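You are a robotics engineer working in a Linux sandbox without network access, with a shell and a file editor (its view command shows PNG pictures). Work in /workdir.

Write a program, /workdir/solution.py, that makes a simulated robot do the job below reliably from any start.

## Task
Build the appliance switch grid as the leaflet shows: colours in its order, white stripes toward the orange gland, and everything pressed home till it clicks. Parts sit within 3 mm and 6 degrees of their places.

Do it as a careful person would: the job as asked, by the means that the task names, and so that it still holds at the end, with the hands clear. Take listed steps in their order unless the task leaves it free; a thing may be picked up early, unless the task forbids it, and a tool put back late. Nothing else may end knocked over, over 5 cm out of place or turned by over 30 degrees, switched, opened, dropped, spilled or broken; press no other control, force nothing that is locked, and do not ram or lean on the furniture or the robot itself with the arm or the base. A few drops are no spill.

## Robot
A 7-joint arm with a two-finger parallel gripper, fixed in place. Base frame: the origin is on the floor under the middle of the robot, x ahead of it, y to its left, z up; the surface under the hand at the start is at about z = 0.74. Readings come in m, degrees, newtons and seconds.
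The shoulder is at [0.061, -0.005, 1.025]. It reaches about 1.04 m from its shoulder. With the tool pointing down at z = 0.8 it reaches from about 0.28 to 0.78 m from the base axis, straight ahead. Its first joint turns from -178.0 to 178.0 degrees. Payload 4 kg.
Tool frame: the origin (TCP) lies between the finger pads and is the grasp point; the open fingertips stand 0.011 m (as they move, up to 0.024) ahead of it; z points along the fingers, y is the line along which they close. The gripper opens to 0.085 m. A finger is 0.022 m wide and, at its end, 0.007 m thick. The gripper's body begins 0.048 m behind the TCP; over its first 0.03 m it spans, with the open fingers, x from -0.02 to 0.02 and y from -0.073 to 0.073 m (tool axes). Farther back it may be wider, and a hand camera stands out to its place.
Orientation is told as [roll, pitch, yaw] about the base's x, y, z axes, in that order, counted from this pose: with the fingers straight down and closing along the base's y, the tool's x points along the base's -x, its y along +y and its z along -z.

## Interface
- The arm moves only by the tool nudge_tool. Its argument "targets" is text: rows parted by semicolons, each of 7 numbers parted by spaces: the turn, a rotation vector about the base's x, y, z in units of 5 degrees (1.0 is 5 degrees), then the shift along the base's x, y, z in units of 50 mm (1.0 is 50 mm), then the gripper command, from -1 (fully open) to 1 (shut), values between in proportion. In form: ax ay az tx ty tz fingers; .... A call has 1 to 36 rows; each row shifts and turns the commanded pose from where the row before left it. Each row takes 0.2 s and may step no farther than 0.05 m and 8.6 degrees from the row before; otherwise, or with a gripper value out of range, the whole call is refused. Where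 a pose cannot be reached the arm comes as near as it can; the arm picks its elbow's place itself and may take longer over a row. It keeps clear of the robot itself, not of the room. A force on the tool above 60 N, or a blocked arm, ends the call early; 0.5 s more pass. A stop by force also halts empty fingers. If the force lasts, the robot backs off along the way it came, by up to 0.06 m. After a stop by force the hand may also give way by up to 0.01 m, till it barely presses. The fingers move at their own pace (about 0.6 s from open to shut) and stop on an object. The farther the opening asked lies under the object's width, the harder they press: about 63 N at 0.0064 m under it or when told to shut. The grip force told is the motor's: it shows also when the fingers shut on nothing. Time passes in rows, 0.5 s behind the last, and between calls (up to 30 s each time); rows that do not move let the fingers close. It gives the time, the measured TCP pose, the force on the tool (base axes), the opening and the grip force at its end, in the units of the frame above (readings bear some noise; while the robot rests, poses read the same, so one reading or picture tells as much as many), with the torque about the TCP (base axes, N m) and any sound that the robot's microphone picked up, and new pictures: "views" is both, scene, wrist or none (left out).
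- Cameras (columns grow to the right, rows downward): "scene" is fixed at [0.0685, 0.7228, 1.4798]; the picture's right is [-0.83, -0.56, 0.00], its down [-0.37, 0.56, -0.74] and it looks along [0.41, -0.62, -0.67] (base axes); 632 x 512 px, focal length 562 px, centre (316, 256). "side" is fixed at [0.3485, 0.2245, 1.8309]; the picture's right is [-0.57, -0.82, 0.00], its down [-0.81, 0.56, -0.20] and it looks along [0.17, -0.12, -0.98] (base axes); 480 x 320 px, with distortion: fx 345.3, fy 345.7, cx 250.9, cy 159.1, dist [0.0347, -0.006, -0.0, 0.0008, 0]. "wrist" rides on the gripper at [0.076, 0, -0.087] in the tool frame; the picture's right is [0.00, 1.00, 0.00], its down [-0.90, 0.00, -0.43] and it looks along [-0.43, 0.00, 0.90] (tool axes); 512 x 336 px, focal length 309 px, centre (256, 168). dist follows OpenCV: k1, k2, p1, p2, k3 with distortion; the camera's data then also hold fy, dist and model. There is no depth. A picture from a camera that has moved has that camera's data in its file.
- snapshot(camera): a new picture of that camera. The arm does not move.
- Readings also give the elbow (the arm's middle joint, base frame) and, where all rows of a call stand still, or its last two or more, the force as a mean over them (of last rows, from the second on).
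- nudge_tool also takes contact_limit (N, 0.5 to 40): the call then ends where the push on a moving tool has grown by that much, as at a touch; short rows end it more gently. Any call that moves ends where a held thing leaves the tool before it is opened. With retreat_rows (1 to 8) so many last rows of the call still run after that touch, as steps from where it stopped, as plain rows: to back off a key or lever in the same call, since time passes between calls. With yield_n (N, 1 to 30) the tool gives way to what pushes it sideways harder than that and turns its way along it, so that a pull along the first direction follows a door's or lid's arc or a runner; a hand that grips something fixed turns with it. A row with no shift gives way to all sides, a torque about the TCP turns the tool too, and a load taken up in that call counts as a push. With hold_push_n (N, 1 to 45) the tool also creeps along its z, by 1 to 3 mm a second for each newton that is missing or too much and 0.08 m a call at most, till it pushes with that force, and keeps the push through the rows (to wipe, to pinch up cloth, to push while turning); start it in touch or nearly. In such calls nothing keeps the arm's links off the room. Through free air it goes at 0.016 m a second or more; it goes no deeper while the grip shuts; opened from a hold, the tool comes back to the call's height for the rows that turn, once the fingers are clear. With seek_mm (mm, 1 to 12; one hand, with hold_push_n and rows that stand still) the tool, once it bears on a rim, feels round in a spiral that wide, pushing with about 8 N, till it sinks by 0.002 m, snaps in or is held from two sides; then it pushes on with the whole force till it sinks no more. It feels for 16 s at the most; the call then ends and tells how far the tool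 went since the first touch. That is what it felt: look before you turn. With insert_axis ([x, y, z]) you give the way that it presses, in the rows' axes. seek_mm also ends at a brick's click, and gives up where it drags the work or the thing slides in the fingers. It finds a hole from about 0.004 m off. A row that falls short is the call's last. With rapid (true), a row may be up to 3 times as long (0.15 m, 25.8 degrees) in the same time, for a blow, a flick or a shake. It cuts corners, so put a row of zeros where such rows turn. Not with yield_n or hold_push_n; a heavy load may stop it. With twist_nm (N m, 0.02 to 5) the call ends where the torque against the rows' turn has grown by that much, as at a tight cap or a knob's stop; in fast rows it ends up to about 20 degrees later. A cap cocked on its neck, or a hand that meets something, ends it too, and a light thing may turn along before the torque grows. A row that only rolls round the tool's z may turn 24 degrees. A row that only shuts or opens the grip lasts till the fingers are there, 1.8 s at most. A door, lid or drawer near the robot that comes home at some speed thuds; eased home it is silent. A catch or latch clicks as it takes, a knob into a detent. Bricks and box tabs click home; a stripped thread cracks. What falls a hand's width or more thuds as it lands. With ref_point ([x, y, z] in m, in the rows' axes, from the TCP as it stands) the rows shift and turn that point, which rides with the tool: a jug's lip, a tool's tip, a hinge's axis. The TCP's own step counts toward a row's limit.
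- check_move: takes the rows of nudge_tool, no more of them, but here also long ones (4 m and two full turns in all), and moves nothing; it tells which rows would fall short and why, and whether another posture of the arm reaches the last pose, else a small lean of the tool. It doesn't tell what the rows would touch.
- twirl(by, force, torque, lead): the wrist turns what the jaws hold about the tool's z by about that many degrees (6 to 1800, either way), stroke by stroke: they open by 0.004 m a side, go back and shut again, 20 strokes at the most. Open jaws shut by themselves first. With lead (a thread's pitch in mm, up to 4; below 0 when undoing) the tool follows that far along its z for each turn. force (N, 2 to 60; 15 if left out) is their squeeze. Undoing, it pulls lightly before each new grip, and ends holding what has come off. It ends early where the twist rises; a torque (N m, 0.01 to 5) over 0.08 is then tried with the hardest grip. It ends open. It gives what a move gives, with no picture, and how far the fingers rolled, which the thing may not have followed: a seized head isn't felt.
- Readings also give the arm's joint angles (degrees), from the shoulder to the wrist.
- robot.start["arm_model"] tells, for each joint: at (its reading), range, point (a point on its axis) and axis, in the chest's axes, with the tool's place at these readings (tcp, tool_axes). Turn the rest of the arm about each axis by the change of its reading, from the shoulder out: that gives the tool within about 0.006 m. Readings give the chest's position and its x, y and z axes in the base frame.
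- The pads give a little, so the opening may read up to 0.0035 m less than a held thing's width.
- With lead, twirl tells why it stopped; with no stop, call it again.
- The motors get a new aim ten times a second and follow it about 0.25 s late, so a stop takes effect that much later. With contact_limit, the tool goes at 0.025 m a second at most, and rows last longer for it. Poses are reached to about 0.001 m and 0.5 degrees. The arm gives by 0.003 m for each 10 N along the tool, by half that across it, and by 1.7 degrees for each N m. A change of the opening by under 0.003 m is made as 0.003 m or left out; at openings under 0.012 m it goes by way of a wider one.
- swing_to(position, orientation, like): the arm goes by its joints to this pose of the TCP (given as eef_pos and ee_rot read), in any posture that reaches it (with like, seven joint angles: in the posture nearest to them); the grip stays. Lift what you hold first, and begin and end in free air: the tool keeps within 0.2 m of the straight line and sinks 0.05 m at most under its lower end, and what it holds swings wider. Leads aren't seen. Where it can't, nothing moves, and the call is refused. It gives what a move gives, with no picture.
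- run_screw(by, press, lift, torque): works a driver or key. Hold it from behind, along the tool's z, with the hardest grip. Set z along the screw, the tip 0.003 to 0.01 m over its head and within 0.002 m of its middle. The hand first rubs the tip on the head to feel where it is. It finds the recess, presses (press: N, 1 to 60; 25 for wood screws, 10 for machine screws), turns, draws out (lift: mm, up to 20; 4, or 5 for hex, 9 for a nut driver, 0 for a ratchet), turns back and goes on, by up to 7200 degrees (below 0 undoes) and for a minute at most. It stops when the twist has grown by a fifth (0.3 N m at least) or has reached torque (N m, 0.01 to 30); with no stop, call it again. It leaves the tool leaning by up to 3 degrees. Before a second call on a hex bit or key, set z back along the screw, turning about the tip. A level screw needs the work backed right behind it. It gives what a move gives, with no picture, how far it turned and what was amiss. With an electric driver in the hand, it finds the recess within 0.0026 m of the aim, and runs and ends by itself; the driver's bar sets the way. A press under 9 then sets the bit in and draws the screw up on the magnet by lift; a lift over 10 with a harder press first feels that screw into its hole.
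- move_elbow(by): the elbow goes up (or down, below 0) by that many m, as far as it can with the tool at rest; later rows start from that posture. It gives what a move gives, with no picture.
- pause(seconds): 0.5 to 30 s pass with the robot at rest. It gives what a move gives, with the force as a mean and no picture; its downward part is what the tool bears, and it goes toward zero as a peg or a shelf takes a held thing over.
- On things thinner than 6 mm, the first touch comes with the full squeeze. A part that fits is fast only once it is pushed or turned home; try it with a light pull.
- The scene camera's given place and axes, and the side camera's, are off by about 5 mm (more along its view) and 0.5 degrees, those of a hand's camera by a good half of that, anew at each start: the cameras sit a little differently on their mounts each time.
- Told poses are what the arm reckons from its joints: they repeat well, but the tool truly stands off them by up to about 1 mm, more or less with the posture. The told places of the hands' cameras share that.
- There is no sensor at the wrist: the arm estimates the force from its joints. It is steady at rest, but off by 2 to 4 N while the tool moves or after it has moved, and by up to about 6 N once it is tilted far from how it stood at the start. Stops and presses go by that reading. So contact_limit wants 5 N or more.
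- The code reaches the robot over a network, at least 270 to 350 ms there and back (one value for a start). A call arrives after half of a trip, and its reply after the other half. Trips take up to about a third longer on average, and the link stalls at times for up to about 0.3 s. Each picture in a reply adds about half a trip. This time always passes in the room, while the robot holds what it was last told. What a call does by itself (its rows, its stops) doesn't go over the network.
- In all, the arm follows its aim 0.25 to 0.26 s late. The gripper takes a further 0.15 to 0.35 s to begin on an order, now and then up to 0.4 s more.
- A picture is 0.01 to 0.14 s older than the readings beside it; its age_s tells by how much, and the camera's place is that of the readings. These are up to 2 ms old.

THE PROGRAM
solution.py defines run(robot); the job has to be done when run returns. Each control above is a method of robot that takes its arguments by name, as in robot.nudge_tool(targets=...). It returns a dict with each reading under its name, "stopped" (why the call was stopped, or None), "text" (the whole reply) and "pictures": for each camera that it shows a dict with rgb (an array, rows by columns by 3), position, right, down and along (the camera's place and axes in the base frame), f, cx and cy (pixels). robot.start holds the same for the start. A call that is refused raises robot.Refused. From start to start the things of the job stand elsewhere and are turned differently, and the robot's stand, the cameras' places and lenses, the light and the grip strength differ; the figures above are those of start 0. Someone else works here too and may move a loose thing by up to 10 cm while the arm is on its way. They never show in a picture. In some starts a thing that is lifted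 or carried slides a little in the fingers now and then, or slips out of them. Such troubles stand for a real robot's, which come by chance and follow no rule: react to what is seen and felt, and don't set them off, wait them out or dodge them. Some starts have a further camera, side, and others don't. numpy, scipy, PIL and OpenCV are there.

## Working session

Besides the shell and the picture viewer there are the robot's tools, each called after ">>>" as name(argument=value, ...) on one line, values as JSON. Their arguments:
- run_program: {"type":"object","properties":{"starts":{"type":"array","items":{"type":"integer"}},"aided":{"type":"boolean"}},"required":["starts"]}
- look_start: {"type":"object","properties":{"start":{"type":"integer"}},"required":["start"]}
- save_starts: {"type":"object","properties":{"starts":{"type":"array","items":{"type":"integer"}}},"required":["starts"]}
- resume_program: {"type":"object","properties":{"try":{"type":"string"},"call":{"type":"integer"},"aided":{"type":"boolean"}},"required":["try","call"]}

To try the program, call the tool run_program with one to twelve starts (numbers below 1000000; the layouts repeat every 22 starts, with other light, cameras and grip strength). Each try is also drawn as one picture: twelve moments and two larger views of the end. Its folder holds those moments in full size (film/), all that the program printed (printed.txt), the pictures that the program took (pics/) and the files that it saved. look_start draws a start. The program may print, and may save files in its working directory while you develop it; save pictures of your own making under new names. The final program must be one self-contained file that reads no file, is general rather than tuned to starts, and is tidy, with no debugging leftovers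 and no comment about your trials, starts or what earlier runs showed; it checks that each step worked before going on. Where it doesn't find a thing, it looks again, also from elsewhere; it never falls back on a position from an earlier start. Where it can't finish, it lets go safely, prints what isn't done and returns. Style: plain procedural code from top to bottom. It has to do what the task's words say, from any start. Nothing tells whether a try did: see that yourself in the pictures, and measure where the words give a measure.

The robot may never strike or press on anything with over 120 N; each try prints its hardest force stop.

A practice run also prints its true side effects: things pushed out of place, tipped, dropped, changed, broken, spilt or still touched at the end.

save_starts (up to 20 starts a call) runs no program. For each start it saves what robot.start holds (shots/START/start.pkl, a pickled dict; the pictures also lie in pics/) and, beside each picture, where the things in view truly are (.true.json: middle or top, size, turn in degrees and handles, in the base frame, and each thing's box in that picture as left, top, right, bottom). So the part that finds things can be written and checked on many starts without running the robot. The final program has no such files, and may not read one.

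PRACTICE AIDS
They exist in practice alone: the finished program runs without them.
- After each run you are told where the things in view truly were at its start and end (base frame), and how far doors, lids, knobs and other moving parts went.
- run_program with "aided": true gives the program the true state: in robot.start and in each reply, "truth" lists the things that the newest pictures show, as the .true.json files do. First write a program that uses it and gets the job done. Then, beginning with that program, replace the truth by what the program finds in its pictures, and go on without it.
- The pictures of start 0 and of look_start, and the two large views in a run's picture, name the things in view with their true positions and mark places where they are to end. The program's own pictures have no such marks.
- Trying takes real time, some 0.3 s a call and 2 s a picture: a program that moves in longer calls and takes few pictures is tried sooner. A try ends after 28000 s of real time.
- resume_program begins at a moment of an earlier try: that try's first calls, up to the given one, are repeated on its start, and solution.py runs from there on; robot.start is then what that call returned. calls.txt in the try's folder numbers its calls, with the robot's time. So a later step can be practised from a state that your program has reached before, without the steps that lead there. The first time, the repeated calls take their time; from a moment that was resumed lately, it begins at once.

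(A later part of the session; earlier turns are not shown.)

>>> run_program(starts=[20,21,44,54,56,58,59,60,61,63,77,79])

```text
start 20: the program ran to its end; ended at 1682 s after 715 calls; force stops 0; side effects: none; picture: runs/041_start20/film.png
truly, at the start (base frame, m): brown fuse middle [0.67, -0.032, 0.753], turned -90.0 degrees; brown fuse middle [0.67, -0.122, 0.753], turned -90.0 degrees; black fuse middle [0.67, 0.013, 0.753], turned -90.0 degrees; red fuse middle [0.67, -0.077, 0.753], turned -90.0 degrees; grid frame middle [0.545, 0.424, 0.745], turned 88.0 degrees; grid frame middle [0.694, 0.411, 0.745], turned 86.0 degrees; washer switch middle [0.511, -0.038, 0.752], turned 42.0 degrees; fridge switch middle [0.502, -0.143, 0.752], turned -142.0 degrees; hood switch middle [0.422, -0.023, 0.752], turned 99.0 degrees; hob switch middle [0.423, -0.125, 0.752], turned -164.0 degrees; fuse holder middle [0.489, 0.056, 0.752], turned 28.0 degrees; fuse holder middle [0.741, -0.185, 0.752], turned 146.0 degrees; fuse holder middle [0.624, -0.114, 0.752], turned 117.0 degrees; fuse holder middle [0.366, 0.162, 0.752], turned -78.0 degrees; fuse cap middle [0.722, 0.208, 0.748], turned 4.0 degrees; fuse cap middle [0.706, 0.52, 0.748], turned 157.0 degrees
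truly, at the end (base frame, m): grid frame middle [0.6, 0.2, 0.791], turned 90.0 degrees; grid frame middle [0.54, 0.2, 0.791], turned 90.0 degrees; washer switch middle [0.599, 0.242, 0.793], turned -90.0 degrees; fridge switch middle [0.6, 0.214, 0.793], turned -90.0 degrees; hood switch middle [0.599, 0.186, 0.793], turned -90.0 degrees; hob switch middle [0.6, 0.158, 0.793], turned -90.0 degrees; fuse holder middle [0.539, 0.214, 0.791], turned -90.0 degrees; fuse holder middle [0.539, 0.158, 0.791], turned -90.0 degrees; fuse holder middle [0.539, 0.186, 0.791], turned -90.0 degrees; fuse holder middle [0.539, 0.242, 0.791], turned 90.0 degrees; fuse cap middle [0.539, 0.186, 0.817], turned 32.0 degrees; fuse cap middle [0.539, 0.158, 0.817], turned 154.0 degrees; fuse cap middle [0.539, 0.242, 0.817], turned -137.0 degrees; fuse cap middle [0.539, 0.214, 0.817], turned -75.0 degrees; cover plate middle [0.57, 0.2, 0.8], turned -90.0 degrees; leaflet middle [0.866, 0.23, 0.873], turned -85.0 degrees
The switch grid is built.

start 21: the program ran to its end; ended at 1556 s after 643 calls; force stops 0; side effects: none; picture: runs/041_start21/film.png
truly, at the start (base frame, m): brown fuse middle [0.67, -0.182, 0.753], turned -90.0 degrees; brown fuse middle [0.67, -0.272, 0.753], turned -90.0 degrees; black fuse middle [0.67, -0.137, 0.753], turned -90.0 degrees; red fuse middle [0.67, -0.227, 0.753], turned -90.0 degrees; grid frame middle [0.403, 0.069, 0.745], turned 120.0 degrees; grid frame middle [0.553, 0.27, 0.745], turned -167.0 degrees; washer switch middle [0.515, -0.272, 0.752], turned 72.0 degrees; fridge switch middle [0.347, -0.047, 0.752], turned 61.0 degrees; hood switch middle [0.733, -0.258, 0.752], turned 7.0 degrees; hob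 switch middle [0.611, -0.154, 0.752], turned -31.0 degrees; fuse holder middle [0.296, -0.14, 0.752], turned 3.0 degrees; fuse holder middle [0.707, -0.355, 0.752], turned -95.0 degrees; fuse holder middle [0.678, -0.062, 0.752], turned 101.0 degrees; fuse holder middle [0.423, -0.258, 0.752], turned -79.0 degrees; fuse cap middle [0.731, 0.39, 0.748], turned 109.0 degrees; fuse cap middle [0.668, 0.329, 0.748], turned 55.0 degrees
truly, at the end (base frame, m): black fuse middle [0.67, -0.137, 0.753], turned -90.0 degrees; red fuse middle [0.67, -0.227, 0.753], turned -90.0 degrees; grid frame middle [0.6, 0.05, 0.791], turned 90.0 degrees; grid frame middle [0.54, 0.05, 0.791], turned 90.0 degrees; washer switch middle [0.599, 0.092, 0.793], turned -90.0 degrees; fridge switch middle [0.599, 0.064, 0.793], turned -90.0 degrees; hood switch middle [0.599, 0.036, 0.793], turned -90.0 degrees; hob switch middle [0.6, 0.008, 0.793], turned -90.0 degrees; fuse holder middle [0.296, -0.14, 0.752], turned 3.0 degrees; fuse holder middle [0.707, -0.355, 0.752], turned -95.0 degrees; fuse holder middle [0.678, -0.062, 0.752], turned 101.0 degrees; fuse holder middle [0.423, -0.258, 0.752], turned -79.0 degrees; fuse cap middle [0.731, 0.39, 0.748], turned 109.0 degrees; fuse cap middle [0.668, 0.329, 0.748], turned 55.0 degrees; fuse cap middle [0.719, 0.12, 0.748], turned -79.0 degrees; fuse cap middle [0.711, 0.348, 0.748], turned 55.0 degrees
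The blue switch slipped out of the fingers.
The blue switch slipped out of the fingers.
The red switch slipped out of the fingers.
Stopped: a red switch cannot be found. Not fitted: red switch, white holder, white holder, white holder, white holder, brown fuse, brown fuse, black fuse, red fuse, black cap, black cap, black cap, black cap, white plate.

start 44: the simulator could not run this start; take another

start 54: the program ran to its end; ended at 1839 s after 808 calls; force stops 0; side effects: none; picture: runs/041_start54/film.png
truly, at the start (base frame, m): brown fuse middle [0.67, -0.032, 0.753], turned -90.0 degrees; brown fuse middle [0.67, -0.122, 0.753], turned -90.0 degrees; black fuse middle [0.67, 0.013, 0.753], turned -90.0 degrees; red fuse middle [0.67, -0.077, 0.753], turned -90.0 degrees; grid frame middle [0.448, 0.356, 0.745], turned 18.0 degrees; grid frame middle [0.563, 0.424, 0.745], turned -91.0 degrees; washer switch middle [0.424, -0.062, 0.752], turned 5.0 degrees; fridge switch middle [0.381, 0.206, 0.752], turned -131.0 degrees; hood switch middle [0.367, 0.084, 0.752], turned 19.0 degrees; hob switch middle [0.793, -0.074, 0.752], turned 79.0 degrees; fuse holder middle [0.573, 0.031, 0.752], turned 178.0 degrees; fuse holder middle [0.414, -0.185, 0.752], turned 98.0 degrees; fuse holder middle [0.564, -0.05, 0.752], turned 0.0 degrees; fuse holder middle [0.502, -0.189, 0.752], turned -74.0 degrees; fuse cap middle [0.717, 0.11, 0.748], turned -161.0 degrees; fuse cap middle [0.613, 0.586, 0.748], turned -11.0 degrees
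truly, at the end (base frame, m): grid frame middle [0.6, 0.2, 0.791], turned -90.0 degrees; grid frame middle [0.54, 0.2, 0.791], turned -90.0 degrees; washer switch middle [0.599, 0.242, 0.793], turned -90.0 degrees; fridge switch middle [0.599, 0.214, 0.793], turned -90.0 degrees; hood switch middle [0.6, 0.186, 0.793], turned -89.0 degrees; hob switch middle [0.599, 0.158, 0.793], turned -90.0 degrees; fuse holder middle [0.539, 0.158, 0.791], turned -90.0 degrees; fuse holder middle [0.539, 0.242, 0.791], turned -90.0 degrees; fuse holder middle [0.539, 0.186, 0.791], turned -90.0 degrees; fuse holder middle [0.539, 0.214, 0.791], turned -90.0 degrees; fuse cap middle [0.539, 0.242, 0.817], turned -123.0 degrees; fuse cap middle [0.539, 0.158, 0.817], turned 98.0 degrees; fuse cap middle [0.539, 0.214, 0.817], turned 105.0 degrees; fuse cap middle [0.539, 0.186, 0.817], turned -3.0 degrees; cover plate middle [0.57, 0.2, 0.8], turned -89.0 degrees; leaflet middle [0.874, 0.236, 0.873], turned -96.0 degrees
The switch grid is built.

start 56: the program ran to its end; ended at 1554 s after 669 calls; force stops 0; side effects: none; picture: runs/041_start56/film.png
truly, at the start (base frame, m): brown fuse middle [0.67, -0.232, 0.753], turned -90.0 degrees; brown fuse middle [0.67, -0.322, 0.753], turned -90.0 degrees; black fuse middle [0.67, -0.187, 0.753], turned -90.0 degrees; red fuse middle [0.67, -0.277, 0.753], turned -90.0 degrees; grid frame middle [0.459, 0.226, 0.745], turned 24.0 degrees; grid frame middle [0.633, 0.205, 0.745], turned -115.0 degrees; washer switch middle [0.355, 0.005, 0.752], turned 163.0 degrees; fridge switch middle [0.53, -0.382, 0.752], turned -9.0 degrees; hood switch middle [0.647, -0.415, 0.752], turned 49.0 degrees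; hob switch middle [0.731, -0.381, 0.752], turned 85.0 degrees; fuse holder middle [0.437, 0.11, 0.752], turned 42.0 degrees; fuse holder middle [0.733, -0.041, 0.752], turned 59.0 degrees; fuse holder middle [0.314, -0.191, 0.752], turned 20.0 degrees; fuse holder middle [0.546, -0.194, 0.752], turned -150.0 degrees; fuse cap middle [0.592, -0.134, 0.748], turned 116.0 degrees; fuse cap middle [0.762, 0.247, 0.748], turned -67.0 degrees
truly, at the end (base frame, m): grid frame middle [0.6, 0.0, 0.791], turned -90.0 degrees; grid frame middle [0.54, 0.0, 0.791], turned -90.0 degrees; washer switch middle [0.6, 0.042, 0.793], turned -90.0 degrees; fridge switch middle [0.6, 0.014, 0.793], turned -90.0 degrees; hood switch middle [0.599, -0.014, 0.793], turned -90.0 degrees; hob switch middle [0.599, -0.042, 0.793], turned -90.0 degrees; fuse holder middle [0.54, 0.014, 0.791], turned -90.0 degrees; fuse holder middle [0.54, -0.042, 0.791], turned 90.0 degrees; fuse holder middle [0.54, 0.042, 0.791], turned -90.0 degrees; fuse holder middle [0.539, -0.014, 0.791], turned 90.0 degrees; fuse cap middle [0.54, 0.042, 0.817], turned -153.0 degrees; fuse cap middle [0.54, -0.042, 0.817], turned -175.0 degrees; fuse cap middle [0.54, 0.014, 0.817], turned 178.0 degrees; fuse cap middle [0.539, -0.014, 0.817], turned -162.0 degrees; cover plate middle [0.57, 0.0, 0.8], turned -90.0 degrees; leaflet middle [0.889, -0.018, 0.873], turned -86.0 degrees
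The switch grid is built.

start 58: the program ran to its end; ended at 1614 s after 704 calls; force stops 0; side effects: none; picture: runs/041_start58/film.png
truly, at the start (base frame, m): brown fuse middle [0.72, -0.182, 0.753], turned -90.0 degrees; brown fuse middle [0.72, -0.272, 0.753], turned -90.0 degrees; red fuse middle [0.72, -0.227, 0.753], turned -90.0 degrees; grid frame middle [0.442, -0.086, 0.745], turned 177.0 degrees; grid frame middle [0.65, 0.275, 0.745], turned 22.0 degrees; washer switch middle [0.532, -0.27, 0.752], turned 143.0 degrees; fridge switch middle [0.491, 0.025, 0.752], turned -115.0 degrees; hood switch middle [0.444, -0.17, 0.752], turned -149.0 degrees; hob switch middle [0.505, 0.191, 0.752], turned 144.0 degrees; fuse holder middle [0.82, -0.214, 0.752], turned -107.0 degrees; fuse holder middle [0.743, -0.009, 0.752], turned 126.0 degrees; fuse holder middle [0.627, -0.27, 0.752], turned -70.0 degrees; fuse holder middle [0.482, -0.365, 0.752], turned -16.0 degrees; fuse cap middle [0.688, 0.201, 0.748], turned -11.0 degrees; fuse cap middle [0.77, 0.221, 0.748], turned 158.0 degrees; fuse cap middle [0.834, 0.367, 0.748], turned 21.0 degrees
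truly, at the end (base frame, m): grid frame middle [0.65, 0.05, 0.791], turned -90.0 degrees; grid frame middle [0.59, 0.05, 0.791], turned -90.0 degrees; washer switch middle [0.649, 0.092, 0.793], turned -90.0 degrees; fridge switch middle [0.649, 0.064, 0.793], turned -90.0 degrees; hood switch middle [0.649, 0.036, 0.793], turned -90.0 degrees; hob switch middle [0.649, 0.008, 0.793], turned -90.0 degrees; fuse holder middle [0.589, 0.008, 0.791], turned -90.0 degrees; fuse holder middle [0.589, 0.036, 0.791], turned -90.0 degrees; fuse holder middle [0.589, 0.064, 0.791], turned -90.0 degrees; fuse holder middle [0.589, 0.092, 0.791], turned -90.0 degrees; fuse cap middle [0.589, 0.064, 0.817], turned 26.0 degrees; fuse cap middle [0.589, 0.036, 0.817], turned -138.0 degrees; fuse cap middle [0.589, 0.008, 0.817], turned 23.0 degrees; fuse cap middle [0.589, 0.092, 0.817], turned -16.0 degrees; cover plate middle [0.62, 0.05, 0.8], turned -89.0 degrees; leaflet middle [0.945, 0.08, 0.873], turned -76.0 degrees
The switch grid is built.

start 59: the program ran to its end; ended at 1760 s after 750 calls; force stops 0; side effects: none; picture: runs/041_start59/film.png
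truly, at the start (base frame, m): brown fuse middle [0.67, -0.182, 0.753], turned -90.0 degrees; brown fuse middle [0.67, -0.272, 0.753], turned -90.0 degrees; black fuse middle [0.67, -0.137, 0.753], turned -90.0 degrees; red fuse middle [0.67, -0.227, 0.753], turned -90.0 degrees; grid frame middle [0.387, 0.121, 0.745], turned 76.0 degrees; grid frame middle [0.602, 0.247, 0.745], turned -76.0 degrees; washer switch middle [0.45, -0.101, 0.752], turned 78.0 degrees; fridge switch middle [0.409, -0.025, 0.752], turned -56.0 degrees; hood switch middle [0.419, -0.297, 0.752], turned -74.0 degrees; hob switch middle [0.381, -0.113, 0.752], turned -9.0 degrees; fuse holder middle [0.589, -0.315, 0.752], turned 156.0 degrees; fuse holder middle [0.688, 0.043, 0.752], turned -28.0 degrees; fuse holder middle [0.675, -0.366, 0.752], turned -47.0 degrees; fuse holder middle [0.52, -0.153, 0.752], turned 163.0 degrees; fuse cap middle [0.691, 0.23, 0.748], turned -8.0 degrees; fuse cap middle [0.685, 0.301, 0.748], turned -48.0 degrees
truly, at the end (base frame, m): grid frame middle [0.6, 0.05, 0.791], turned 90.0 degrees; grid frame middle [0.54, 0.05, 0.791], turned -90.0 degrees; washer switch middle [0.599, 0.092, 0.793], turned -90.0 degrees; fridge switch middle [0.599, 0.064, 0.793], turned -90.0 degrees; hood switch middle [0.599, 0.036, 0.793], turned -90.0 degrees; hob switch middle [0.599, 0.008, 0.793], turned -90.0 degrees; fuse holder middle [0.54, 0.064, 0.791], turned -90.0 degrees; fuse holder middle [0.54, 0.036, 0.791], turned -90.0 degrees; fuse holder middle [0.54, 0.008, 0.791], turned -90.0 degrees; fuse holder middle [0.539, 0.092, 0.791], turned -90.0 degrees; fuse cap middle [0.54, 0.064, 0.817], turned 67.0 degrees; fuse cap middle [0.54, 0.036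, 0.817], turned 9.0 degrees; fuse cap middle [0.539, 0.092, 0.817], turned 171.0 degrees; fuse cap middle [0.54, 0.008, 0.817], turned -41.0 degrees; cover plate middle [0.57, 0.05, 0.8], turned -90.0 degrees; leaflet middle [0.883, -0.011, 0.873], turned -99.0 degrees
The green switch slipped out of the fingers.
The yellow switch slipped out of the fingers.
The white holder slipped out of the fingers.
The white plate slipped out of the fingers.
The switch grid is built.

start 60: the program ran to its end; ended at 1867 s after 768 calls; force stops 0; side effects: none; picture: runs/041_start60/film.png
truly, at the start (base frame, m): brown fuse middle [0.72, -0.232, 0.753], turned -90.0 degrees; black fuse middle [0.72, -0.187, 0.753], turned -90.0 degrees; red fuse middle [0.72, -0.277, 0.753], turned -90.0 degrees; grid frame middle [0.42, 0.168, 0.745], turned 70.0 degrees; grid frame middle [0.65, 0.21, 0.745], turned -74.0 degrees; washer switch middle [0.404, 0.037, 0.752], turned 146.0 degrees; fridge switch middle [0.512, -0.152, 0.752], turned 7.0 degrees; hood switch middle [0.682, -0.392, 0.752], turned 46.0 degrees; hob switch middle [0.583, -0.128, 0.752], turned -6.0 degrees; fuse holder middle [0.755, -0.121, 0.752], turned -104.0 degrees; fuse holder middle [0.375, -0.265, 0.752], turned -123.0 degrees; fuse holder middle [0.512, -0.422, 0.752], turned 77.0 degrees; fuse holder middle [0.657, -0.179, 0.752], turned 163.0 degrees; fuse cap middle [0.534, 0.178, 0.748], turned 41.0 degrees; fuse cap middle [0.788, 0.058, 0.748], turned -157.0 degrees; fuse cap middle [0.777, 0.353, 0.748], turned -142.0 degrees
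truly, at the end (base frame, m): grid frame middle [0.65, 0.0, 0.791], turned 90.0 degrees; grid frame middle [0.59, 0.0, 0.791], turned -90.0 degrees; washer switch middle [0.649, 0.042, 0.793], turned -90.0 degrees; fridge switch middle [0.649, 0.014, 0.793], turned -90.0 degrees; hood switch middle [0.649, -0.014, 0.793], turned -90.0 degrees; hob switch middle [0.649, -0.042, 0.793], turned -90.0 degrees; fuse holder middle [0.589, -0.042, 0.791], turned -90.0 degrees; fuse holder middle [0.59, 0.042, 0.791], turned 90.0 degrees; fuse holder middle [0.59, 0.014, 0.791], turned -90.0 degrees; fuse holder middle [0.59, -0.014, 0.791], turned 90.0 degrees; fuse cap middle [0.59, 0.042, 0.817], turned 120.0 degrees; fuse cap middle [0.59, 0.014, 0.817], turned -101.0 degrees; fuse cap middle [0.589, -0.042, 0.817], turned 82.0 degrees; fuse cap middle [0.59, -0.014, 0.817], turned 176.0 degrees; cover plate middle [0.62, 0.0, 0.8], turned -90.0 degrees; leaflet middle [0.918, -0.043, 0.873], turned -88.0 degrees
The green switch slipped out of the fingers.
The white holder slipped out of the fingers.
The white holder slipped out of the fingers.
The switch grid is built.

start 61: the program ran to its end; ended at 1807 s after 758 calls; force stops 0; side effects: none; picture: runs/041_start61/film.png
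truly, at the start (base frame, m): brown fuse middle [0.72, -0.133, 0.753], turned -90.0 degrees; red fuse middle [0.72, -0.178, 0.753], turned -90.0 degrees; grid frame middle [0.374, 0.213, 0.745], turned -40.0 degrees; grid frame middle [0.557, 0.326, 0.745], turned -98.0 degrees; washer switch middle [0.759, -0.247, 0.752], turned 15.0 degrees; fridge switch middle [0.418, 0.084, 0.752], turned 63.0 degrees; hood switch middle [0.417, -0.036, 0.752], turned 90.0 degrees; hob switch middle [0.485, -0.233, 0.752], turned -163.0 degrees; fuse holder middle [0.642, 0.264, 0.752], turned -116.0 degrees; fuse holder middle [0.526, -0.155, 0.752], turned -96.0 degrees; fuse holder middle [0.567, -0.322, 0.752], turned -116.0 degrees; fuse holder middle [0.759, -0.097, 0.752], turned -12.0 degrees; fuse cap middle [0.419, 0.458, 0.748], turned 62.0 degrees; fuse cap middle [0.733, 0.47, 0.748], turned 140.0 degrees; fuse cap middle [0.763, 0.195, 0.748], turned 114.0 degrees; fuse cap middle [0.637, 0.336, 0.748], turned 19.0 degrees
truly, at the end (base frame, m): grid frame middle [0.65, 0.1, 0.791], turned -90.0 degrees; grid frame middle [0.59, 0.1, 0.791], turned -90.0 degrees; washer switch middle [0.649, 0.142, 0.793], turned -90.0 degrees; fridge switch middle [0.649, 0.114, 0.793], turned -90.0 degrees; hood switch middle [0.649, 0.086, 0.793], turned -90.0 degrees; hob switch middle [0.65, 0.058, 0.793], turned -90.0 degrees; fuse holder middle [0.589, 0.086, 0.791], turned -90.0 degrees; fuse holder middle [0.59, 0.142, 0.791], turned -90.0 degrees; fuse holder middle [0.589, 0.114, 0.791], turned -90.0 degrees; fuse holder middle [0.589, 0.058, 0.791], turned -90.0 degrees; fuse cap middle [0.59, 0.142, 0.817], turned 93.0 degrees; fuse cap middle [0.589, 0.058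, 0.817], turned 167.0 degrees; fuse cap middle [0.589, 0.086, 0.817], turned -173.0 degrees; fuse cap middle [0.589, 0.114, 0.817], turned 83.0 degrees; cover plate middle [0.62, 0.1, 0.8], turned -90.0 degrees; leaflet middle [0.929, 0.089, 0.873], turned -96.0 degrees
The switch grid is built.

start 63: the simulator could not run this start; take another

start 77: the simulator could not run this start; take another

start 79: the program ran to its end; ended at 1568 s after 695 calls; force stops 0; side effects: none; picture: runs/041_start79/film.png
truly, at the start (base frame, m): brown fuse middle [0.72, -0.133, 0.753], turned -90.0 degrees; brown fuse middle [0.72, -0.223, 0.753], turned -90.0 degrees; black fuse middle [0.72, -0.088, 0.753], turned -90.0 degrees; red fuse middle [0.72, -0.178, 0.753], turned -90.0 degrees; grid frame middle [0.369, 0.212, 0.745], turned -91.0 degrees; grid frame middle [0.85, 0.472, 0.745], turned 77.0 degrees; washer switch middle [0.711, -0.272, 0.752], turned -126.0 degrees; fridge switch middle [0.663, -0.054, 0.752], turned -179.0 degrees; hood switch middle [0.559, -0.132, 0.752], turned 173.0 degrees; hob switch middle [0.583, -0.22, 0.752], turned -121.0 degrees; fuse holder middle [0.467, 0.006, 0.752], turned -153.0 degrees; fuse holder middle [0.748, 0.065, 0.752], turned 164.0 degrees; fuse holder middle [0.896, -0.252, 0.752], turned -8.0 degrees; fuse holder middle [0.463, -0.238, 0.752], turned 92.0 degrees; fuse cap middle [0.779, 0.494, 0.748], turned -162.0 degrees; fuse cap middle [0.751, 0.2, 0.748], turned 10.0 degrees
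truly, at the end (base frame, m): grid frame middle [0.65, 0.1, 0.791], turned -90.0 degrees; grid frame middle [0.59, 0.1, 0.791], turned -90.0 degrees; washer switch middle [0.649, 0.142, 0.793], turned -90.0 degrees; fridge switch middle [0.649, 0.114, 0.793], turned -90.0 degrees; hood switch middle [0.649, 0.086, 0.793], turned -90.0 degrees; hob switch middle [0.65, 0.058, 0.793], turned -89.0 degrees; fuse holder middle [0.59, 0.142, 0.791], turned -90.0 degrees; fuse holder middle [0.589, 0.086, 0.791], turned -90.0 degrees; fuse holder middle [0.59, 0.058, 0.791], turned -90.0 degrees; fuse holder middle [0.589, 0.114, 0.791], turned -90.0 degrees; fuse cap middle [0.59, 0.058, 0.817], turned -177.0 degrees; fuse cap middle [0.589, 0.086, 0.817], turned 49.0 degrees; fuse cap middle [0.589, 0.114, 0.817], turned 43.0 degrees; fuse cap middle [0.59, 0.142, 0.817], turned 17.0 degrees; cover plate middle [0.62, 0.1, 0.8], turned -90.0 degrees; leaflet middle [0.927, 0.032, 0.873], turned -84.0 degrees
The switch grid is built.
```

```bash
cd /workdir; ls runs/041_start21 runs/041_start44 runs/041_start63 runs/041_start77 2>&1 | head -30; grep -n "" runs/041_start21/calls.txt | sed -n '1,4p' | cut -c1-200; ls runs/041_start21/pics | grep png | tr '\n' ' ' | cut -c1-1500
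```

```text
runs/041_start21:
calls.txt
film
film.png
pics
printed.txt
solution.py

runs/041_start44:
pics
printed.txt
solution.py

runs/041_start63:
pics
printed.txt
solution.py

runs/041_start77:
pics
printed.txt
solution.py
1:1 11.6 s nudge_tool
2:2 16.0 s nudge_tool
3:3 16.5 s snapshot
4:4 20.0 s nudge_tool
000_scene.png 000_side.png 000_wrist.png 004_wrist.png 008_wrist.png 013_wrist.png 015_wrist.png 018_wrist.png 020_wrist.png 023_wrist.png 025_wrist.png 028_wrist.png 031_wrist.png 033_wrist.png 037_wrist.png 040_wrist.png 042_wrist.png 046_wrist.png 050_wrist.png 053_wrist.png 056_wrist.png 060_wrist.png 071_wrist.png 075_wrist.png 078_wrist.png 087_wrist.png 098_wrist.png 101_wrist.png 105_wrist.png 113_wrist.png 125_wrist.png 129_wrist.png 133_wrist.png 140_wrist.png 148_wrist.png 150_wrist.png 156_wrist.png 162_wrist.png 173_wrist.png 176_wrist.png 179_wrist.png 189_wrist.png 191_wrist.png 193_wrist.png 200_wrist.png 207_wrist.png 211_wrist.png 221_wrist.png 223_wrist.png 225_wrist.png 232_wrist.png 239_wrist.png 241_wrist.png 247_wrist.png 251_wrist.png 263_wrist.png 266_wrist.png 270_wrist.png 277_wrist.png 285_wrist.png 288_wrist.png 293_wrist.png 297_wrist.png 303_wrist.png 315_wrist.png 318_wrist.png 321_wrist.png 329_wrist.png 337_wrist.png 339_wrist.png 344_wrist.png 350_wrist.png 352_wrist.png 355_wrist.png 360_wrist.png 363_wrist.png 370_wrist.png 382_wrist.png 386_wrist.png 388_wrist.png 390_wrist.png 393_wrist.png 395_wrist.png 397_wrist.png 400_wrist.png 402_wrist.png 404_wrist.png 406_wrist.png 408_wrist.png 410_wrist.png 412_wrist.png 414_wrist.png 417_wrist.png 420_wrist.png 423_wrist.png 425_wrist.png 427_wrist.png 429_wrist.png 431_wrist.png 433_wrist.png 435_wrist.png 437_wrist.png 439_wrist.png 442_wrist.png 444_wrist.png 446_wrist.png 449_wrist.png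 451
```

```bash
cd /workdir && ls && cat src/p6.py
```

```text
__pycache__
base.py
bench.py
cs.py
dims.pkl
drops.sh
dv.py
e1.py
e2.py
e3.py
e4.py
e5.py
e6.py
ed.py
ev.py
final.py
kin.py
lg.py
lint.py
m1.py
m2.py
m3.py
m4.py
m5.py
mk.py
mont.py
off.py
old
out.txt
pics
reach.py
runs
sheet.py
shots
sm.sh
solution.py
src
start0
t.py
t0.py
t1.py
t10.py
t11.py
t12.py
t13.py
t14.py
t15.py
t16.py
t17.py
t18.py
t2.py
t3.py
t4.py
t5.py
t6.py
t7.py
t8.py
t9.py
test_flip.py
top.py
tr.py
v
vis.py


# ---------------------------------------------------------------- picking up and putting down

def name_of(thing):
    return f"{thing.colour} {thing.kind}"


def let_go(gap):
    """Open the fingers and draw the hand back along them."""
    if S.load is not None:
        S.load.T, S.load.range, S.load = hand() @ S.load.held, np.inf, None
    set_opening(gap)
    follow([backed(S.aim, APPROACH)])


def lift():
    """Raise the held part, first drawing it out from under whatever overhangs it."""
    points = apply(S.aim @ S.load.held, S.shapes[S.load.kind].points)

    def room(shift, things):
        return min(room_around(points + shift + height * Z, 0, things) for height in np.arange(0.004, 0.05, 0.004))

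    if room(0, [t for t in others() if room_around(points, 0, [t]) > 0.003]) < 0.003:
        shifts = [distance * turn(Z, yaw) @ X for distance in (0, 0.01, 0.02, 0.035) for yaw in range(0, 360, 30)]
        shift = max(shifts, key=lambda shift: min(room(shift, others()), 0.006) - 0.05 * norm(shift))
        dbg("  draw out", shift * 1000)
        follow([moved(S.aim, 0.004 * Z), moved(S.aim, shift + 0.004 * Z)], 0.01)
    follow([moved(S.aim, 0.05 * Z)])


def pick_up(thing, grip):
    """Grip the thing after a last look at it, and lift it. Tells whether it is in the hand."""
    hold, shape = grip.hold, S.shapes[thing.kind]
    S.fingers = finger_command(hold.gap)
    if not travel(backed(grip.H, APPROACH)):
        return False
    raise_elbow()
    view = take_view()
    take_in(view, spared=thing)
    if thing.fixed:
        there = stands_in_rack(thing, view)
    else:
        thing.T, _ = fit(shape, thing.T, [thing.view, view], others(thing), (3, 3, 0, 0, 0, 5), (5, 4, 3, 2))
        thing.T, support = fit(shape, thing.T, [view], others(thing), (0.3, 0.3, 0, 0, 0, 0.5), (3, 2, 1.5))
        _, filled, _ = agreement(view, thing, clutter(view, thing.kind, thing.colour, 0, thing))
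        there = min(support, filled) > 0.25 and support + filled > 0.9
        dbg("last look", round(support, 2), round(float(filled), 2))
    H = thing.T @ grip.twin @ grip.G
    dbg("  shift", (H - grip.H)[:3, 3] * 1000, "turn", turn_between(grip.H, H))
    thing.tumbled = False
    if not there or hand_room(H, hold.gap, others(thing))[0] < 0:
        return False
    follow([backed(H, 0.03)])
    follow([H], 0.004, contact_limit=8)
    miss = (inv(hand()) @ H)[:3, 3]
    if miss[2] < 0.0025:
        set_opening(0)
    dbg("  miss", miss * 1000, "gap", opening())
    if abs(opening() - hold.width) > 0.002:
        let_go(hold.gap)
        return False
    thing.T, thing.fixed = thing.T @ grip.twin, False
    thing.held, thing.hold, thing.trail = moved(inv(grip.G), miss * (1, 0, 1)), hold, []
    S.load = thing
    lift()
    return True


def measure_load(view):
    """Fit the held part where it sits between the pads; it may have slid or turned there."""
    load, shape, axes = S.load, S.shapes[S.load.kind], view.hand[:3, :3]
    spread, starts = (3, 0.15, 2, 0.2, 3, 0.2), itertools.product(range(-12, 13, 3), range(-6, 13, 3), (0, -12, 12))
    if load.kind in ROUND:  # too little shows of these for more than a slide straight down
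        spread, starts = (0.2, 0.1, 0.2, 0.2, 0.5, 0.2), [(*(-drop * axes[2, ::2]), 0) for drop in range(-3, 10)]
    best = -1, 0, None
    for x, z, spin in starts:
        R = turn(Y, spin)
        start = pose(R, (x * MM, 0, z * MM) + (np.eye(3) - R) @ apply(load.held, load.hold.centre)) @ load.held
        T, support = fit(shape, view.hand @ start, [view], (), spread, (5, 4, 3, 2, 1.5), axes)
        change = inv(view.hand) @ T
        doubt = norm((change - load.held)[:3, 3]) / 0.05 + norm(turn_between(load.held, change)) / 150
        best = max(best, (support - doubt, support, change), key=lambda entry: entry[0])
    _, support, change = best
    dbg("  load", round(support, 2), (change - load.held)[:3, 3] * 1000, turn_between(load.held, change))
    if support > 0.4:
        load.held = change
    load.T = view.hand @ load.held
    return support > 0.4


def put_down(goal):
    """Set the held part on the bench: at about this pose, or else wherever there is room."""
    load = S.load
    for attempt in range(4):
        goal = rest_for_load() if goal is None else goal
        if goal is not None and travel(moved(goal @ inv(load.held), 0.05 * Z)):
            margin = 0.006 if measure_load(take_view()) else 0.025
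            H = goal @ inv(load.held)
            follow([moved(H, (margin + 0.006) * Z)])
            follow([moved(H, -margin * Z)], 0.003, contact_limit=6)
            dbg("  down at", (hand() - H)[:3, 3] * 1000)
            if (hand() - H)[2, 3] < margin or attempt == 3:
                let_go(load.hold.gap)
                load.T = goal
                return
        if goal is not None:
            S.bare &= norm((BENCH_GRID - goal[:3, 3])[..., :2], axis=2) > 0.03
        goal = None
    raise Stuck(f"there is no place to put the {name_of(load)} down")


def slide(thing):
    """Push a part that cannot be gripped where it lies along the bench. Tells whether it was pushed."""
    H, shift = plan_slide(thing) or (None, None)
    S.fingers = finger_command(0)
    if H is None or not travel(backed(H, APPROACH)):
        return False
    dbg("  slide", name_of(thing), middle(thing), shift, round(tilt(H)))
    take_view()
    pushed = follow([H], 0.004, contact_limit=8)
    if pushed:
        follow([moved(H, shift)], 0.004, contact_limit=10)
        thing.T, thing.tumbled = moved(thing.T, (S.aim - H)[:3, 3]), False
    follow([backed(moved(S.aim, -0.05 * shift), APPROACH)])
    return pushed


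def find_dropped():
    """Clear the hand, and look for the part back along the way that it was carried."""
    load, S.load = S.load, None
    points = [S.aim[:3, 3]] + [point for leg in load.trail[::-1] for point in leg]
    follow([moved(S.aim, 0.06 * Z)])
    if hasattr(load, "slot"):  # a fuse may have dropped back into its hole
        load.T, load.fixed = S.rack.T @ load.slot, True
        if look_at(load):
            return
    forget(load)
    search(load.kind, load.colour, points)


# ---------------------------------------------------------------- fitting a part in its place

def sight_error(view, centre, radius=0.05):
    """The small shift by which the assembly, around the centre, shows off its known pose in this view."""
    edges = [outline(view, S.shapes[t.kind], t.T, [u for u in S.things if u is not t]) for t in S.assembly]
    points, along = (np.concatenate(column) for column in zip(*edges))
    nearness = 1 / (1 + (norm(points - centre, axis=1) / radius) ** 2)
    so_far, error = np.zeros(6), np.eye(4)
    for reach in (5, 4, 3, 2, 1.5):
        offset, weight, slope = match_edges(view, apply(error, points), along, reach)
        rows = motion_rows(slope, points - centre)
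        so_far += robust_step(rows, offset, weight * nearness, reach, (1.5, 1.5, 0.7, 0.1, 0.1, 0.3), so_far)
        R = turn(so_far[3:])
        error = pose(R, centre - R @ centre + so_far[:3] * MM)
    dbg("  sight", so_far, len(points))
    return error


def stripe_side(view, T):
    """How much whiter the rocker of the switch at T is at its +y end than at its -y end, as a logarithm."""
    patch = np.mgrid[-4:4.1:0.5, 5:7.1:0.5, 16:17][..., 0].transpose(1, 2, 0) * MM
    ends = [sample(view.rgb, project(view, apply(T, patch * (1, side, 1)))).min(axis=2).mean() for side in (1, -1)]
    return np.log((ends[0] + 4) / (ends[1] + 4))


def push(newtons, seat, **options):
    """Push toward the seat with this force."""
    nudge([S.aim] * 8, hold_push_n=newtons, insert_axis=[float(v) for v in -seat[:3, 2]], **options)


def height_over(seat):
    return (hand() @ S.load.held - seat)[2, 3]


def aim_at(seat, height):
    """Hover over the seat, look at the part and the assembly together, and give the seat as it shows."""
    load = S.load
    H = moved(seat @ inv(load.held), height * Z)
    if not over_box(S.aim, 0):  # turn the part beside the box, not over it
        way = (S.aim - H)[:3, 3] * (1, 1, 0)
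        stops = [moved(H, share * way) for share in np.linspace(0, 1, 30)]
        beside = [T for T in stops if not over_box(T, S.shapes[load.kind].radius)] + stops[-1:]
        if spare_reach(beside[0]) > 2 and travel(beside[0]):
            raise_elbow()
    if not travel(H):
        return None
    raise_elbow()
    view = take_view()
    if not measure_load(view):
        return None
    if load.kind == "fuse":
        return sight_error(view, apply(seat, ENTRY["fuse"] * Z), 0.008) @ seat
    return sight_error(view, seat[:3, 3]) @ seat


def thread(seat, entry):
    """Lower the held part into its opening until it meets the catch. Gives the seat as it showed, or None."""
    for attempt in range(4):
        seen = aim_at(seat, entry + 0.012)
        if seen is None:
            return None
        H = seen @ inv(S.load.held)
        follow([moved(H, (entry + 0.003) * Z)])
        for limit in (7, 14):  # a lead-in needs some push to steer the hand
            if height_over(seen) > entry - 0.004:
                follow([moved(H, -0.002 * Z)], 0.003, contact_limit=limit)
                dbg("  touch at", round(height_over(seen) * 1000, 1), (hand() - H)[:2, 3] * 1000)
        if attempt and height_over(seen) > entry - 0.003:
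            push(10, seen, seek_mm=3)
            push(2, seen)
            dbg("  sought", round(height_over(seen) * 1000, 1), (hand() - H)[:2, 3] * 1000)
        if height_over(seen) < entry - 0.003:
            return seen
        follow([moved(S.aim, 0.012 * Z)])
    return None


def press(stroke):
    """From a light touch, press straight down, harder each time, until a click.

    The arm is springy: each step also takes out the side force and the lean that the last one caused.
    The press ends if the hand sinks well beyond the stroke, as when the part slides in the fingers.
    """
    start, idle, total = hand(), force(), np.zeros((2, 3))
    outward = (start[:3, 3] - S.shoulder) * (1, 1, 0) / apart(start, pose(p=S.shoulder))
    goals, clicked = [14, 24, 33, 41, 47, 52, 54], False
    while goals and start[2, 3] - hand()[2, 3] < stroke + 0.004:
        goal, felt = goals.pop(0), (force() - idle) * total.any()
        down = (goal - felt[2]) * 0.52 * MM
        step = np.array([turn_between(hand(), start) + down / MM * 0.1 * np.cross(Z, outward),
                         felt * (1, 1, 0) * 0.4 * MM - down * (Z + 0.25 * outward)])
        send([step / 3] * 3 + [0 * step] * 2)
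        total = 0 * total if S.reply["stopped"] else total + step  # a stop takes the load off
        dbg("  push", goal, force() - idle, (hand() - start)[:3, 3] * 1000, turn_between(start, hand()), "snap" in S.reply["text"], S.reply["stopped"] or "")
        if "heard: snap" in S.reply["text"] and not clicked:
            goals, clicked = [min(goal, 40)], True
    if total.any():
        total[1] -= (hand() - start)[2, 3] * Z
        send([-total / 3] * 3)
    S.aim = hand()
    dbg("  eased", force() - idle, (hand() - start)[:3, 3] * 1000)


def look_in_place(kind, seat):
    """Look at the part that was let go at its seat. Gives its pose, or None, and the seat as it shows."""
    view = take_view()
    error = sight_error(view, seat[:3, 3])
    fits = [fit(S.shapes[kind], moved(error @ seat, height * MM * Z), [view], S.assembly, (0.7, 0.7, 2, 0.5, 0.5, 1),
                (5, 4, 3, 2, 1.5)) for height in range(0, 19, 3)]
    T, support = max(fits, key=lambda pair: pair[1] - (pair[0] - seat)[2, 3] / 0.1)
    dbg("  seated", round(support, 2), (T - error @ seat)[:3, 3] * 1000, turn_between(error @ seat, T))
    return T if support > 0.5 else None, error @ seat


def press_from_above(kind, T, seen):
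    """Press the part that stands at T down with the fingertips. Gives how far over its seat it stood."""
    gap, level = PRESS_ON[kind]
    H = pose(turn(Z, heading(S.aim[:3, 0]) + 180) @ TOOL_DOWN, apply(seen, (0, 0, level + tip_ahead(gap))))
    proud = max(0, (T - seen)[2, 3])
    S.fingers = finger_command(gap)
    follow([moved(H, (proud + 0.02) * Z)])
    set_opening(gap)
    follow([moved(H, -0.002 * Z)], 0.003, contact_limit=6)
    height = (hand() - H)[2, 3]
    dbg("  fingertips at", height * 1000)
    if height < ENTRY[kind] - 0.003:
        press(height)
    else:  # it rides on something: draw it over its seat
        follow([moved(S.aim, (seen - T)[:3, 3] * (1, 1, 0), turn_between(T, seen) * Z)], 0.001)
    follow([moved(H, (APPROACH + 0.015) * Z)])
    return height


def lower_plate(seat):
    """The fingers cannot follow the plate down between the switches, so it is let go just above its seat."""
    seen = aim_at(seat, 0.024)
    if seen is not None:
        tips = (seen @ inv(S.load.held))[2, 3] - tip_ahead(opening())
        H = moved(seen @ inv(S.load.held), (seen[2, 3] + 0.0225 - tips) * Z)
        follow([moved(H, 0.006 * Z)])
        follow([H], 0.003, contact_limit=7)
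        dbg("  release at", round(height_over(seen) * 1000, 1), (hand() - H)[:2, 3] * 1000)
    return seen


def fit_in(place):
    """Bring the held part home in its place. Tells whether it is."""
    load, kind, clicks = S.load, S.load.kind, S.clicks
    seat = seat_for(place, load, load.hold, inv(load.held))
    if kind == "switch":
        view = take_view()
        side = stripe_side(view, load.T) if measure_load(view) else 0
        dbg("  stripe", side)
        seat = place.T @ pose(turn(Z, 0 if side > 0 else 180)) if abs(side) > 0.25 else None
    if seat is None:
        return False
    seen = lower_plate(seat) if kind == "plate" else thread(seat, ENTRY[kind])
    if seen is None:
        return False
    if kind not in ("fuse", "plate"):
        press(height_over(seen))
    let_go(load.hold.width + (0.006 if kind == "plate" else 0.009))
    forget(load)
    for _ in range(5):
        T, seen = look_in_place(kind, seat)
        if T is None:
            search(kind, load.colour, [seat[:3, 3]])
            return False
        proud = (T - seen)[2, 3]
        if proud > 0.0028 or kind != "fuse" and S.clicks == clicks:
            proud = press_from_above(kind, T, seen) + 0.001
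        if proud < 0.0028 and (kind == "fuse" or S.clicks > clicks):
            return True
    raise Stuck(f"the {name_of(place)} did not click home")


# ---------------------------------------------------------------- the job

# the height over its seat at which a part enters; the opening and the level at which fingertips can press on it
ENTRY = dict(frame=0.0095, switch=0.024, holder=0.024, fuse=0.0133, cap=0.012, plate=0.006)
PRESS_ON = dict(frame=(0.0494, 0.01), switch=(0.031, 0.003), holder=(0.031, 0.003), fuse=(0, 0.0253), cap=(0, 0.0154),
                plate=(0, 0.016))
FUSE_FOR = dict(green="brown", blue="brown", yellow="black", red="red")


def list_places(order):
    """Every part's place in the box, in the order of the leaflet's steps."""
    def place(kind, colour, x, y, z, site=None):
        T = S.box.T @ pose(turn(Z, -90), np.multiply((x, y, z), MM))
        return SimpleNamespace(kind=kind, colour=colour, T=T, fixed=True, tumbled=False, site=site)

    ys = (42, 14, -14, -42)
    frames = [place("frame", "grey", x, 0, 46) for x in (30, -30)]
    switches = [place("switch", colour, 30, y, 56, frames[0]) for colour, y in zip(order, ys)]
    holders = [place("holder", "white", -30, y, 56, frames[1]) for y in ys]
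    fuses = [place("fuse", FUSE_FOR[colour], -30, y, 56.2, holder) for colour, y, holder in zip(order, ys, holders)]
    caps = [place("cap", "black", -30, y, 69.5, fuse) for y, fuse in zip(ys, fuses)]
    return frames + switches + holders + fuses + caps + [place("plate", "white", 0, 0, 52)]


def next_to_move(place, passed_over, last_seen):
    """A loose part for the place, else one that is in its way, else the plate, under which it may lie."""
    if not loose(place.kind, place.colour) and not search(place.kind, place.colour, last_seen):
        parts = [t for t in loose("plate", "white") if t.T[2, 3] > S.bench + 0.01]
    else:
        parts = loose(place.kind, place.colour)
        gaps = [(norm(middle(t) - middle(parts[0])) - S.shapes[t.kind].radius, t) for t in others() if not t.fixed]
        parts += [t for gap, t in sorted(gaps, key=lambda pair: pair[0]) if gap < 0.12]
    for thing in parts:
        if not any(thing is other for other in passed_over):
            return thing
    raise Stuck(f"a {name_of(place)} cannot be {'gripped' if passed_over else 'found'}")


def choose(place):
    """The part to move next, freshly seen, with a grip on it and its goal."""
    passed_over, slides, last_seen = [], 0, [middle(t) for t in S.things if t.kind == "stand"]
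    for _ in range(16):
        thing = next_to_move(place, passed_over, last_seen)
        if look_at(thing):
            if thing.kind == "cap":
                find_open_end(thing)
            grip, goal = plan_move(thing, place if name_of(thing) == name_of(place) else None)
            if grip is not None:
                return thing, grip, goal
            if slides < 3 and name_of(thing) == name_of(place) and slide(thing):
                slides += 1
            else:
                passed_over.append(thing)
        else:
            forget(thing)
            last_seen = [middle(thing) + shift for shift in (0, 0.1 * X, 0.1 * Y, -0.1 * X, -0.1 * Y)]
    raise Stuck(f"a {name_of(place)} cannot be made out")


def choose_afresh(place):
    """Choose again from the plain posture, trusting nothing that was seen of these parts before."""
    unwind()
    for thing in loose(place.kind, place.colour):
        forget(thing)
    return choose(place)


def install(place):
    """Move parts until one of the right sort is home in the place."""
    for _ in range(14):
        try:
            thing, grip, goal = choose(place)
        except Stuck:
            thing, grip, goal = choose_afresh(place)
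        dbg(name_of(thing), middle(thing), "tilt", round(angle(thing.T[:3, 2], Z)), "merit", round(getattr(thing, "merit", 0), 2), "grip", round(grip.hold.width * 1000), round(tilt(grip.H)), round(grip.cost, 2), "final" if goal is None else (goal[:3, 3], round(angle(goal[:3, 2], Z)), round(tilt(goal @ grip.G))))
        try:
            if pick_up(thing, grip) and goal is None and fit_in(place):
                S.things.append(place)
                S.assembly.append(place)
                return
            if S.load is not None:
                put_down(goal)
        except Dropped:
            print(f"The {name_of(thing)} slipped out of the fingers.")
            find_dropped()
    raise Stuck(f"the {name_of(place)} would not go in")


def set_up(robot):
    S.robot, S.reply, S.fingers, S.clicks = robot, robot.start, -1.0, 0
    S.hand_offset, S.camera_fix, S.hand_cache = np.eye(4), np.eye(4), {}
    S.things, S.load, S.bench, S.bare = [], None, 0.74, np.zeros(BENCH_GRID.shape[:2], bool)
    S.shapes = make_shapes()
    S.holds = make_holds()
    S.mount = inv(told_pose()) @ camera_place(robot.start["pictures"]["wrist"])
    S.sightings, S.bias, S.aim, S.places = [], np.zeros(3), told_pose(), []
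    read_arm(robot.start)


def clear_hand():
    """Put down whatever is still held, and rise clear of the work."""
    try:
        if S.load is not None:
            follow([moved(S.aim, 0.05 * Z)])
            put_down(None)
    except (Stuck, Dropped, S.robot.Refused):
        S.load = None
        follow([moved(S.aim, -0.3 * Z)], 0.003, contact_limit=6)
        let_go(opening() + 0.01)
    follow([moved(S.aim, 0.08 * Z)])


def run(robot):
    set_up(robot)
    try:
        S.places = list_places(survey())
        while S.places:
            install(S.places[0])
            S.places.pop(0)
        print("The switch grid is built.")
    except (Stuck, robot.Refused) as reason:
        print(f"Stopped: {reason}. Not fitted: {', '.join(map(name_of, S.places)) or 'everything'}.")
    clear_hand()
```

```bash
cd /workdir && ls runs/041_start21 && cat runs/041_start21/printed.txt && sed -n 340,400p runs/041_start21/calls.txt; for s in 44 63 77; do echo == $s; ls runs/041_start$s; cat runs/041_start$s/printed.txt; ls runs/041_start$s/pics | tail -2; done
```

```text
calls.txt
film
film.png
pics
printed.txt
solution.py
The blue switch slipped out of the fingers.
The blue switch slipped out of the fingers.
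The red switch slipped out of the fingers.
Stopped: a red switch cannot be found. Not fitted: red switch, white holder, white holder, white holder, white holder, brown fuse, brown fuse, black fuse, red fuse, black cap, black cap, black cap, black cap, white plate.
340 831.2 s nudge_tool
341 831.8 s snapshot
342 836.7 s nudge_tool
343 837.2 s snapshot
344 845.8 s nudge_tool
345 848.5 s nudge_tool
346 849.1 s snapshot
347 861.9 s nudge_tool
348 862.5 s snapshot
349 866.8 s nudge_tool
350 867.4 s snapshot
351 871.3 s nudge_tool
352 872.0 s snapshot
353 875.5 s nudge_tool
354 876.1 s snapshot
355 879.3 s nudge_tool
356 879.9 s snapshot
357 883.4 s nudge_tool
358 884.0 s snapshot
359 887.2 s nudge_tool
360 887.8 s snapshot
361 891.5 s nudge_tool
362 892.1 s snapshot
363 895.4 s nudge_tool
364 895.9 s snapshot
365 901.6 s nudge_tool
366 902.5 s snapshot
367 906.3 s nudge_tool
368 907.6 s move_elbow
369 908.2 s snapshot
370 912.2 s nudge_tool
371 914.5 s move_elbow
372 915.0 s snapshot
373 918.4 s nudge_tool
374 919.1 s snapshot
375 922.1 s nudge_tool
376 922.8 s snapshot
377 925.9 s nudge_tool
378 926.5 s snapshot
379 929.4 s nudge_tool
380 930.0 s snapshot
381 933.1 s nudge_tool
382 933.7 s snapshot
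383 936.8 s nudge_tool
384 937.4 s snapshot
385 941.2 s nudge_tool
386 941.7 s snapshot
387 946.1 s nudge_tool
388 946.6 s snapshot
389 950.7 s nudge_tool
390 951.3 s snapshot
391 954.5 s nudge_tool
392 956.4 s move_elbow
393 957.0 s snapshot
394 960.3 s nudge_tool
395 960.8 s snapshot
396 964.4 s nudge_tool
397 965.0 s snapshot
398 968.9 s nudge_tool
399 969.6 s snapshot
400 972.9 s nudge_tool
== 44
pics
printed.txt
solution.py
057_wrist.json
057_wrist.png
== 63
pics
printed.txt
solution.py
058_wrist.json
058_wrist.png
== 77
pics
printed.txt
solution.py
046_wrist.json
046_wrist.png
```

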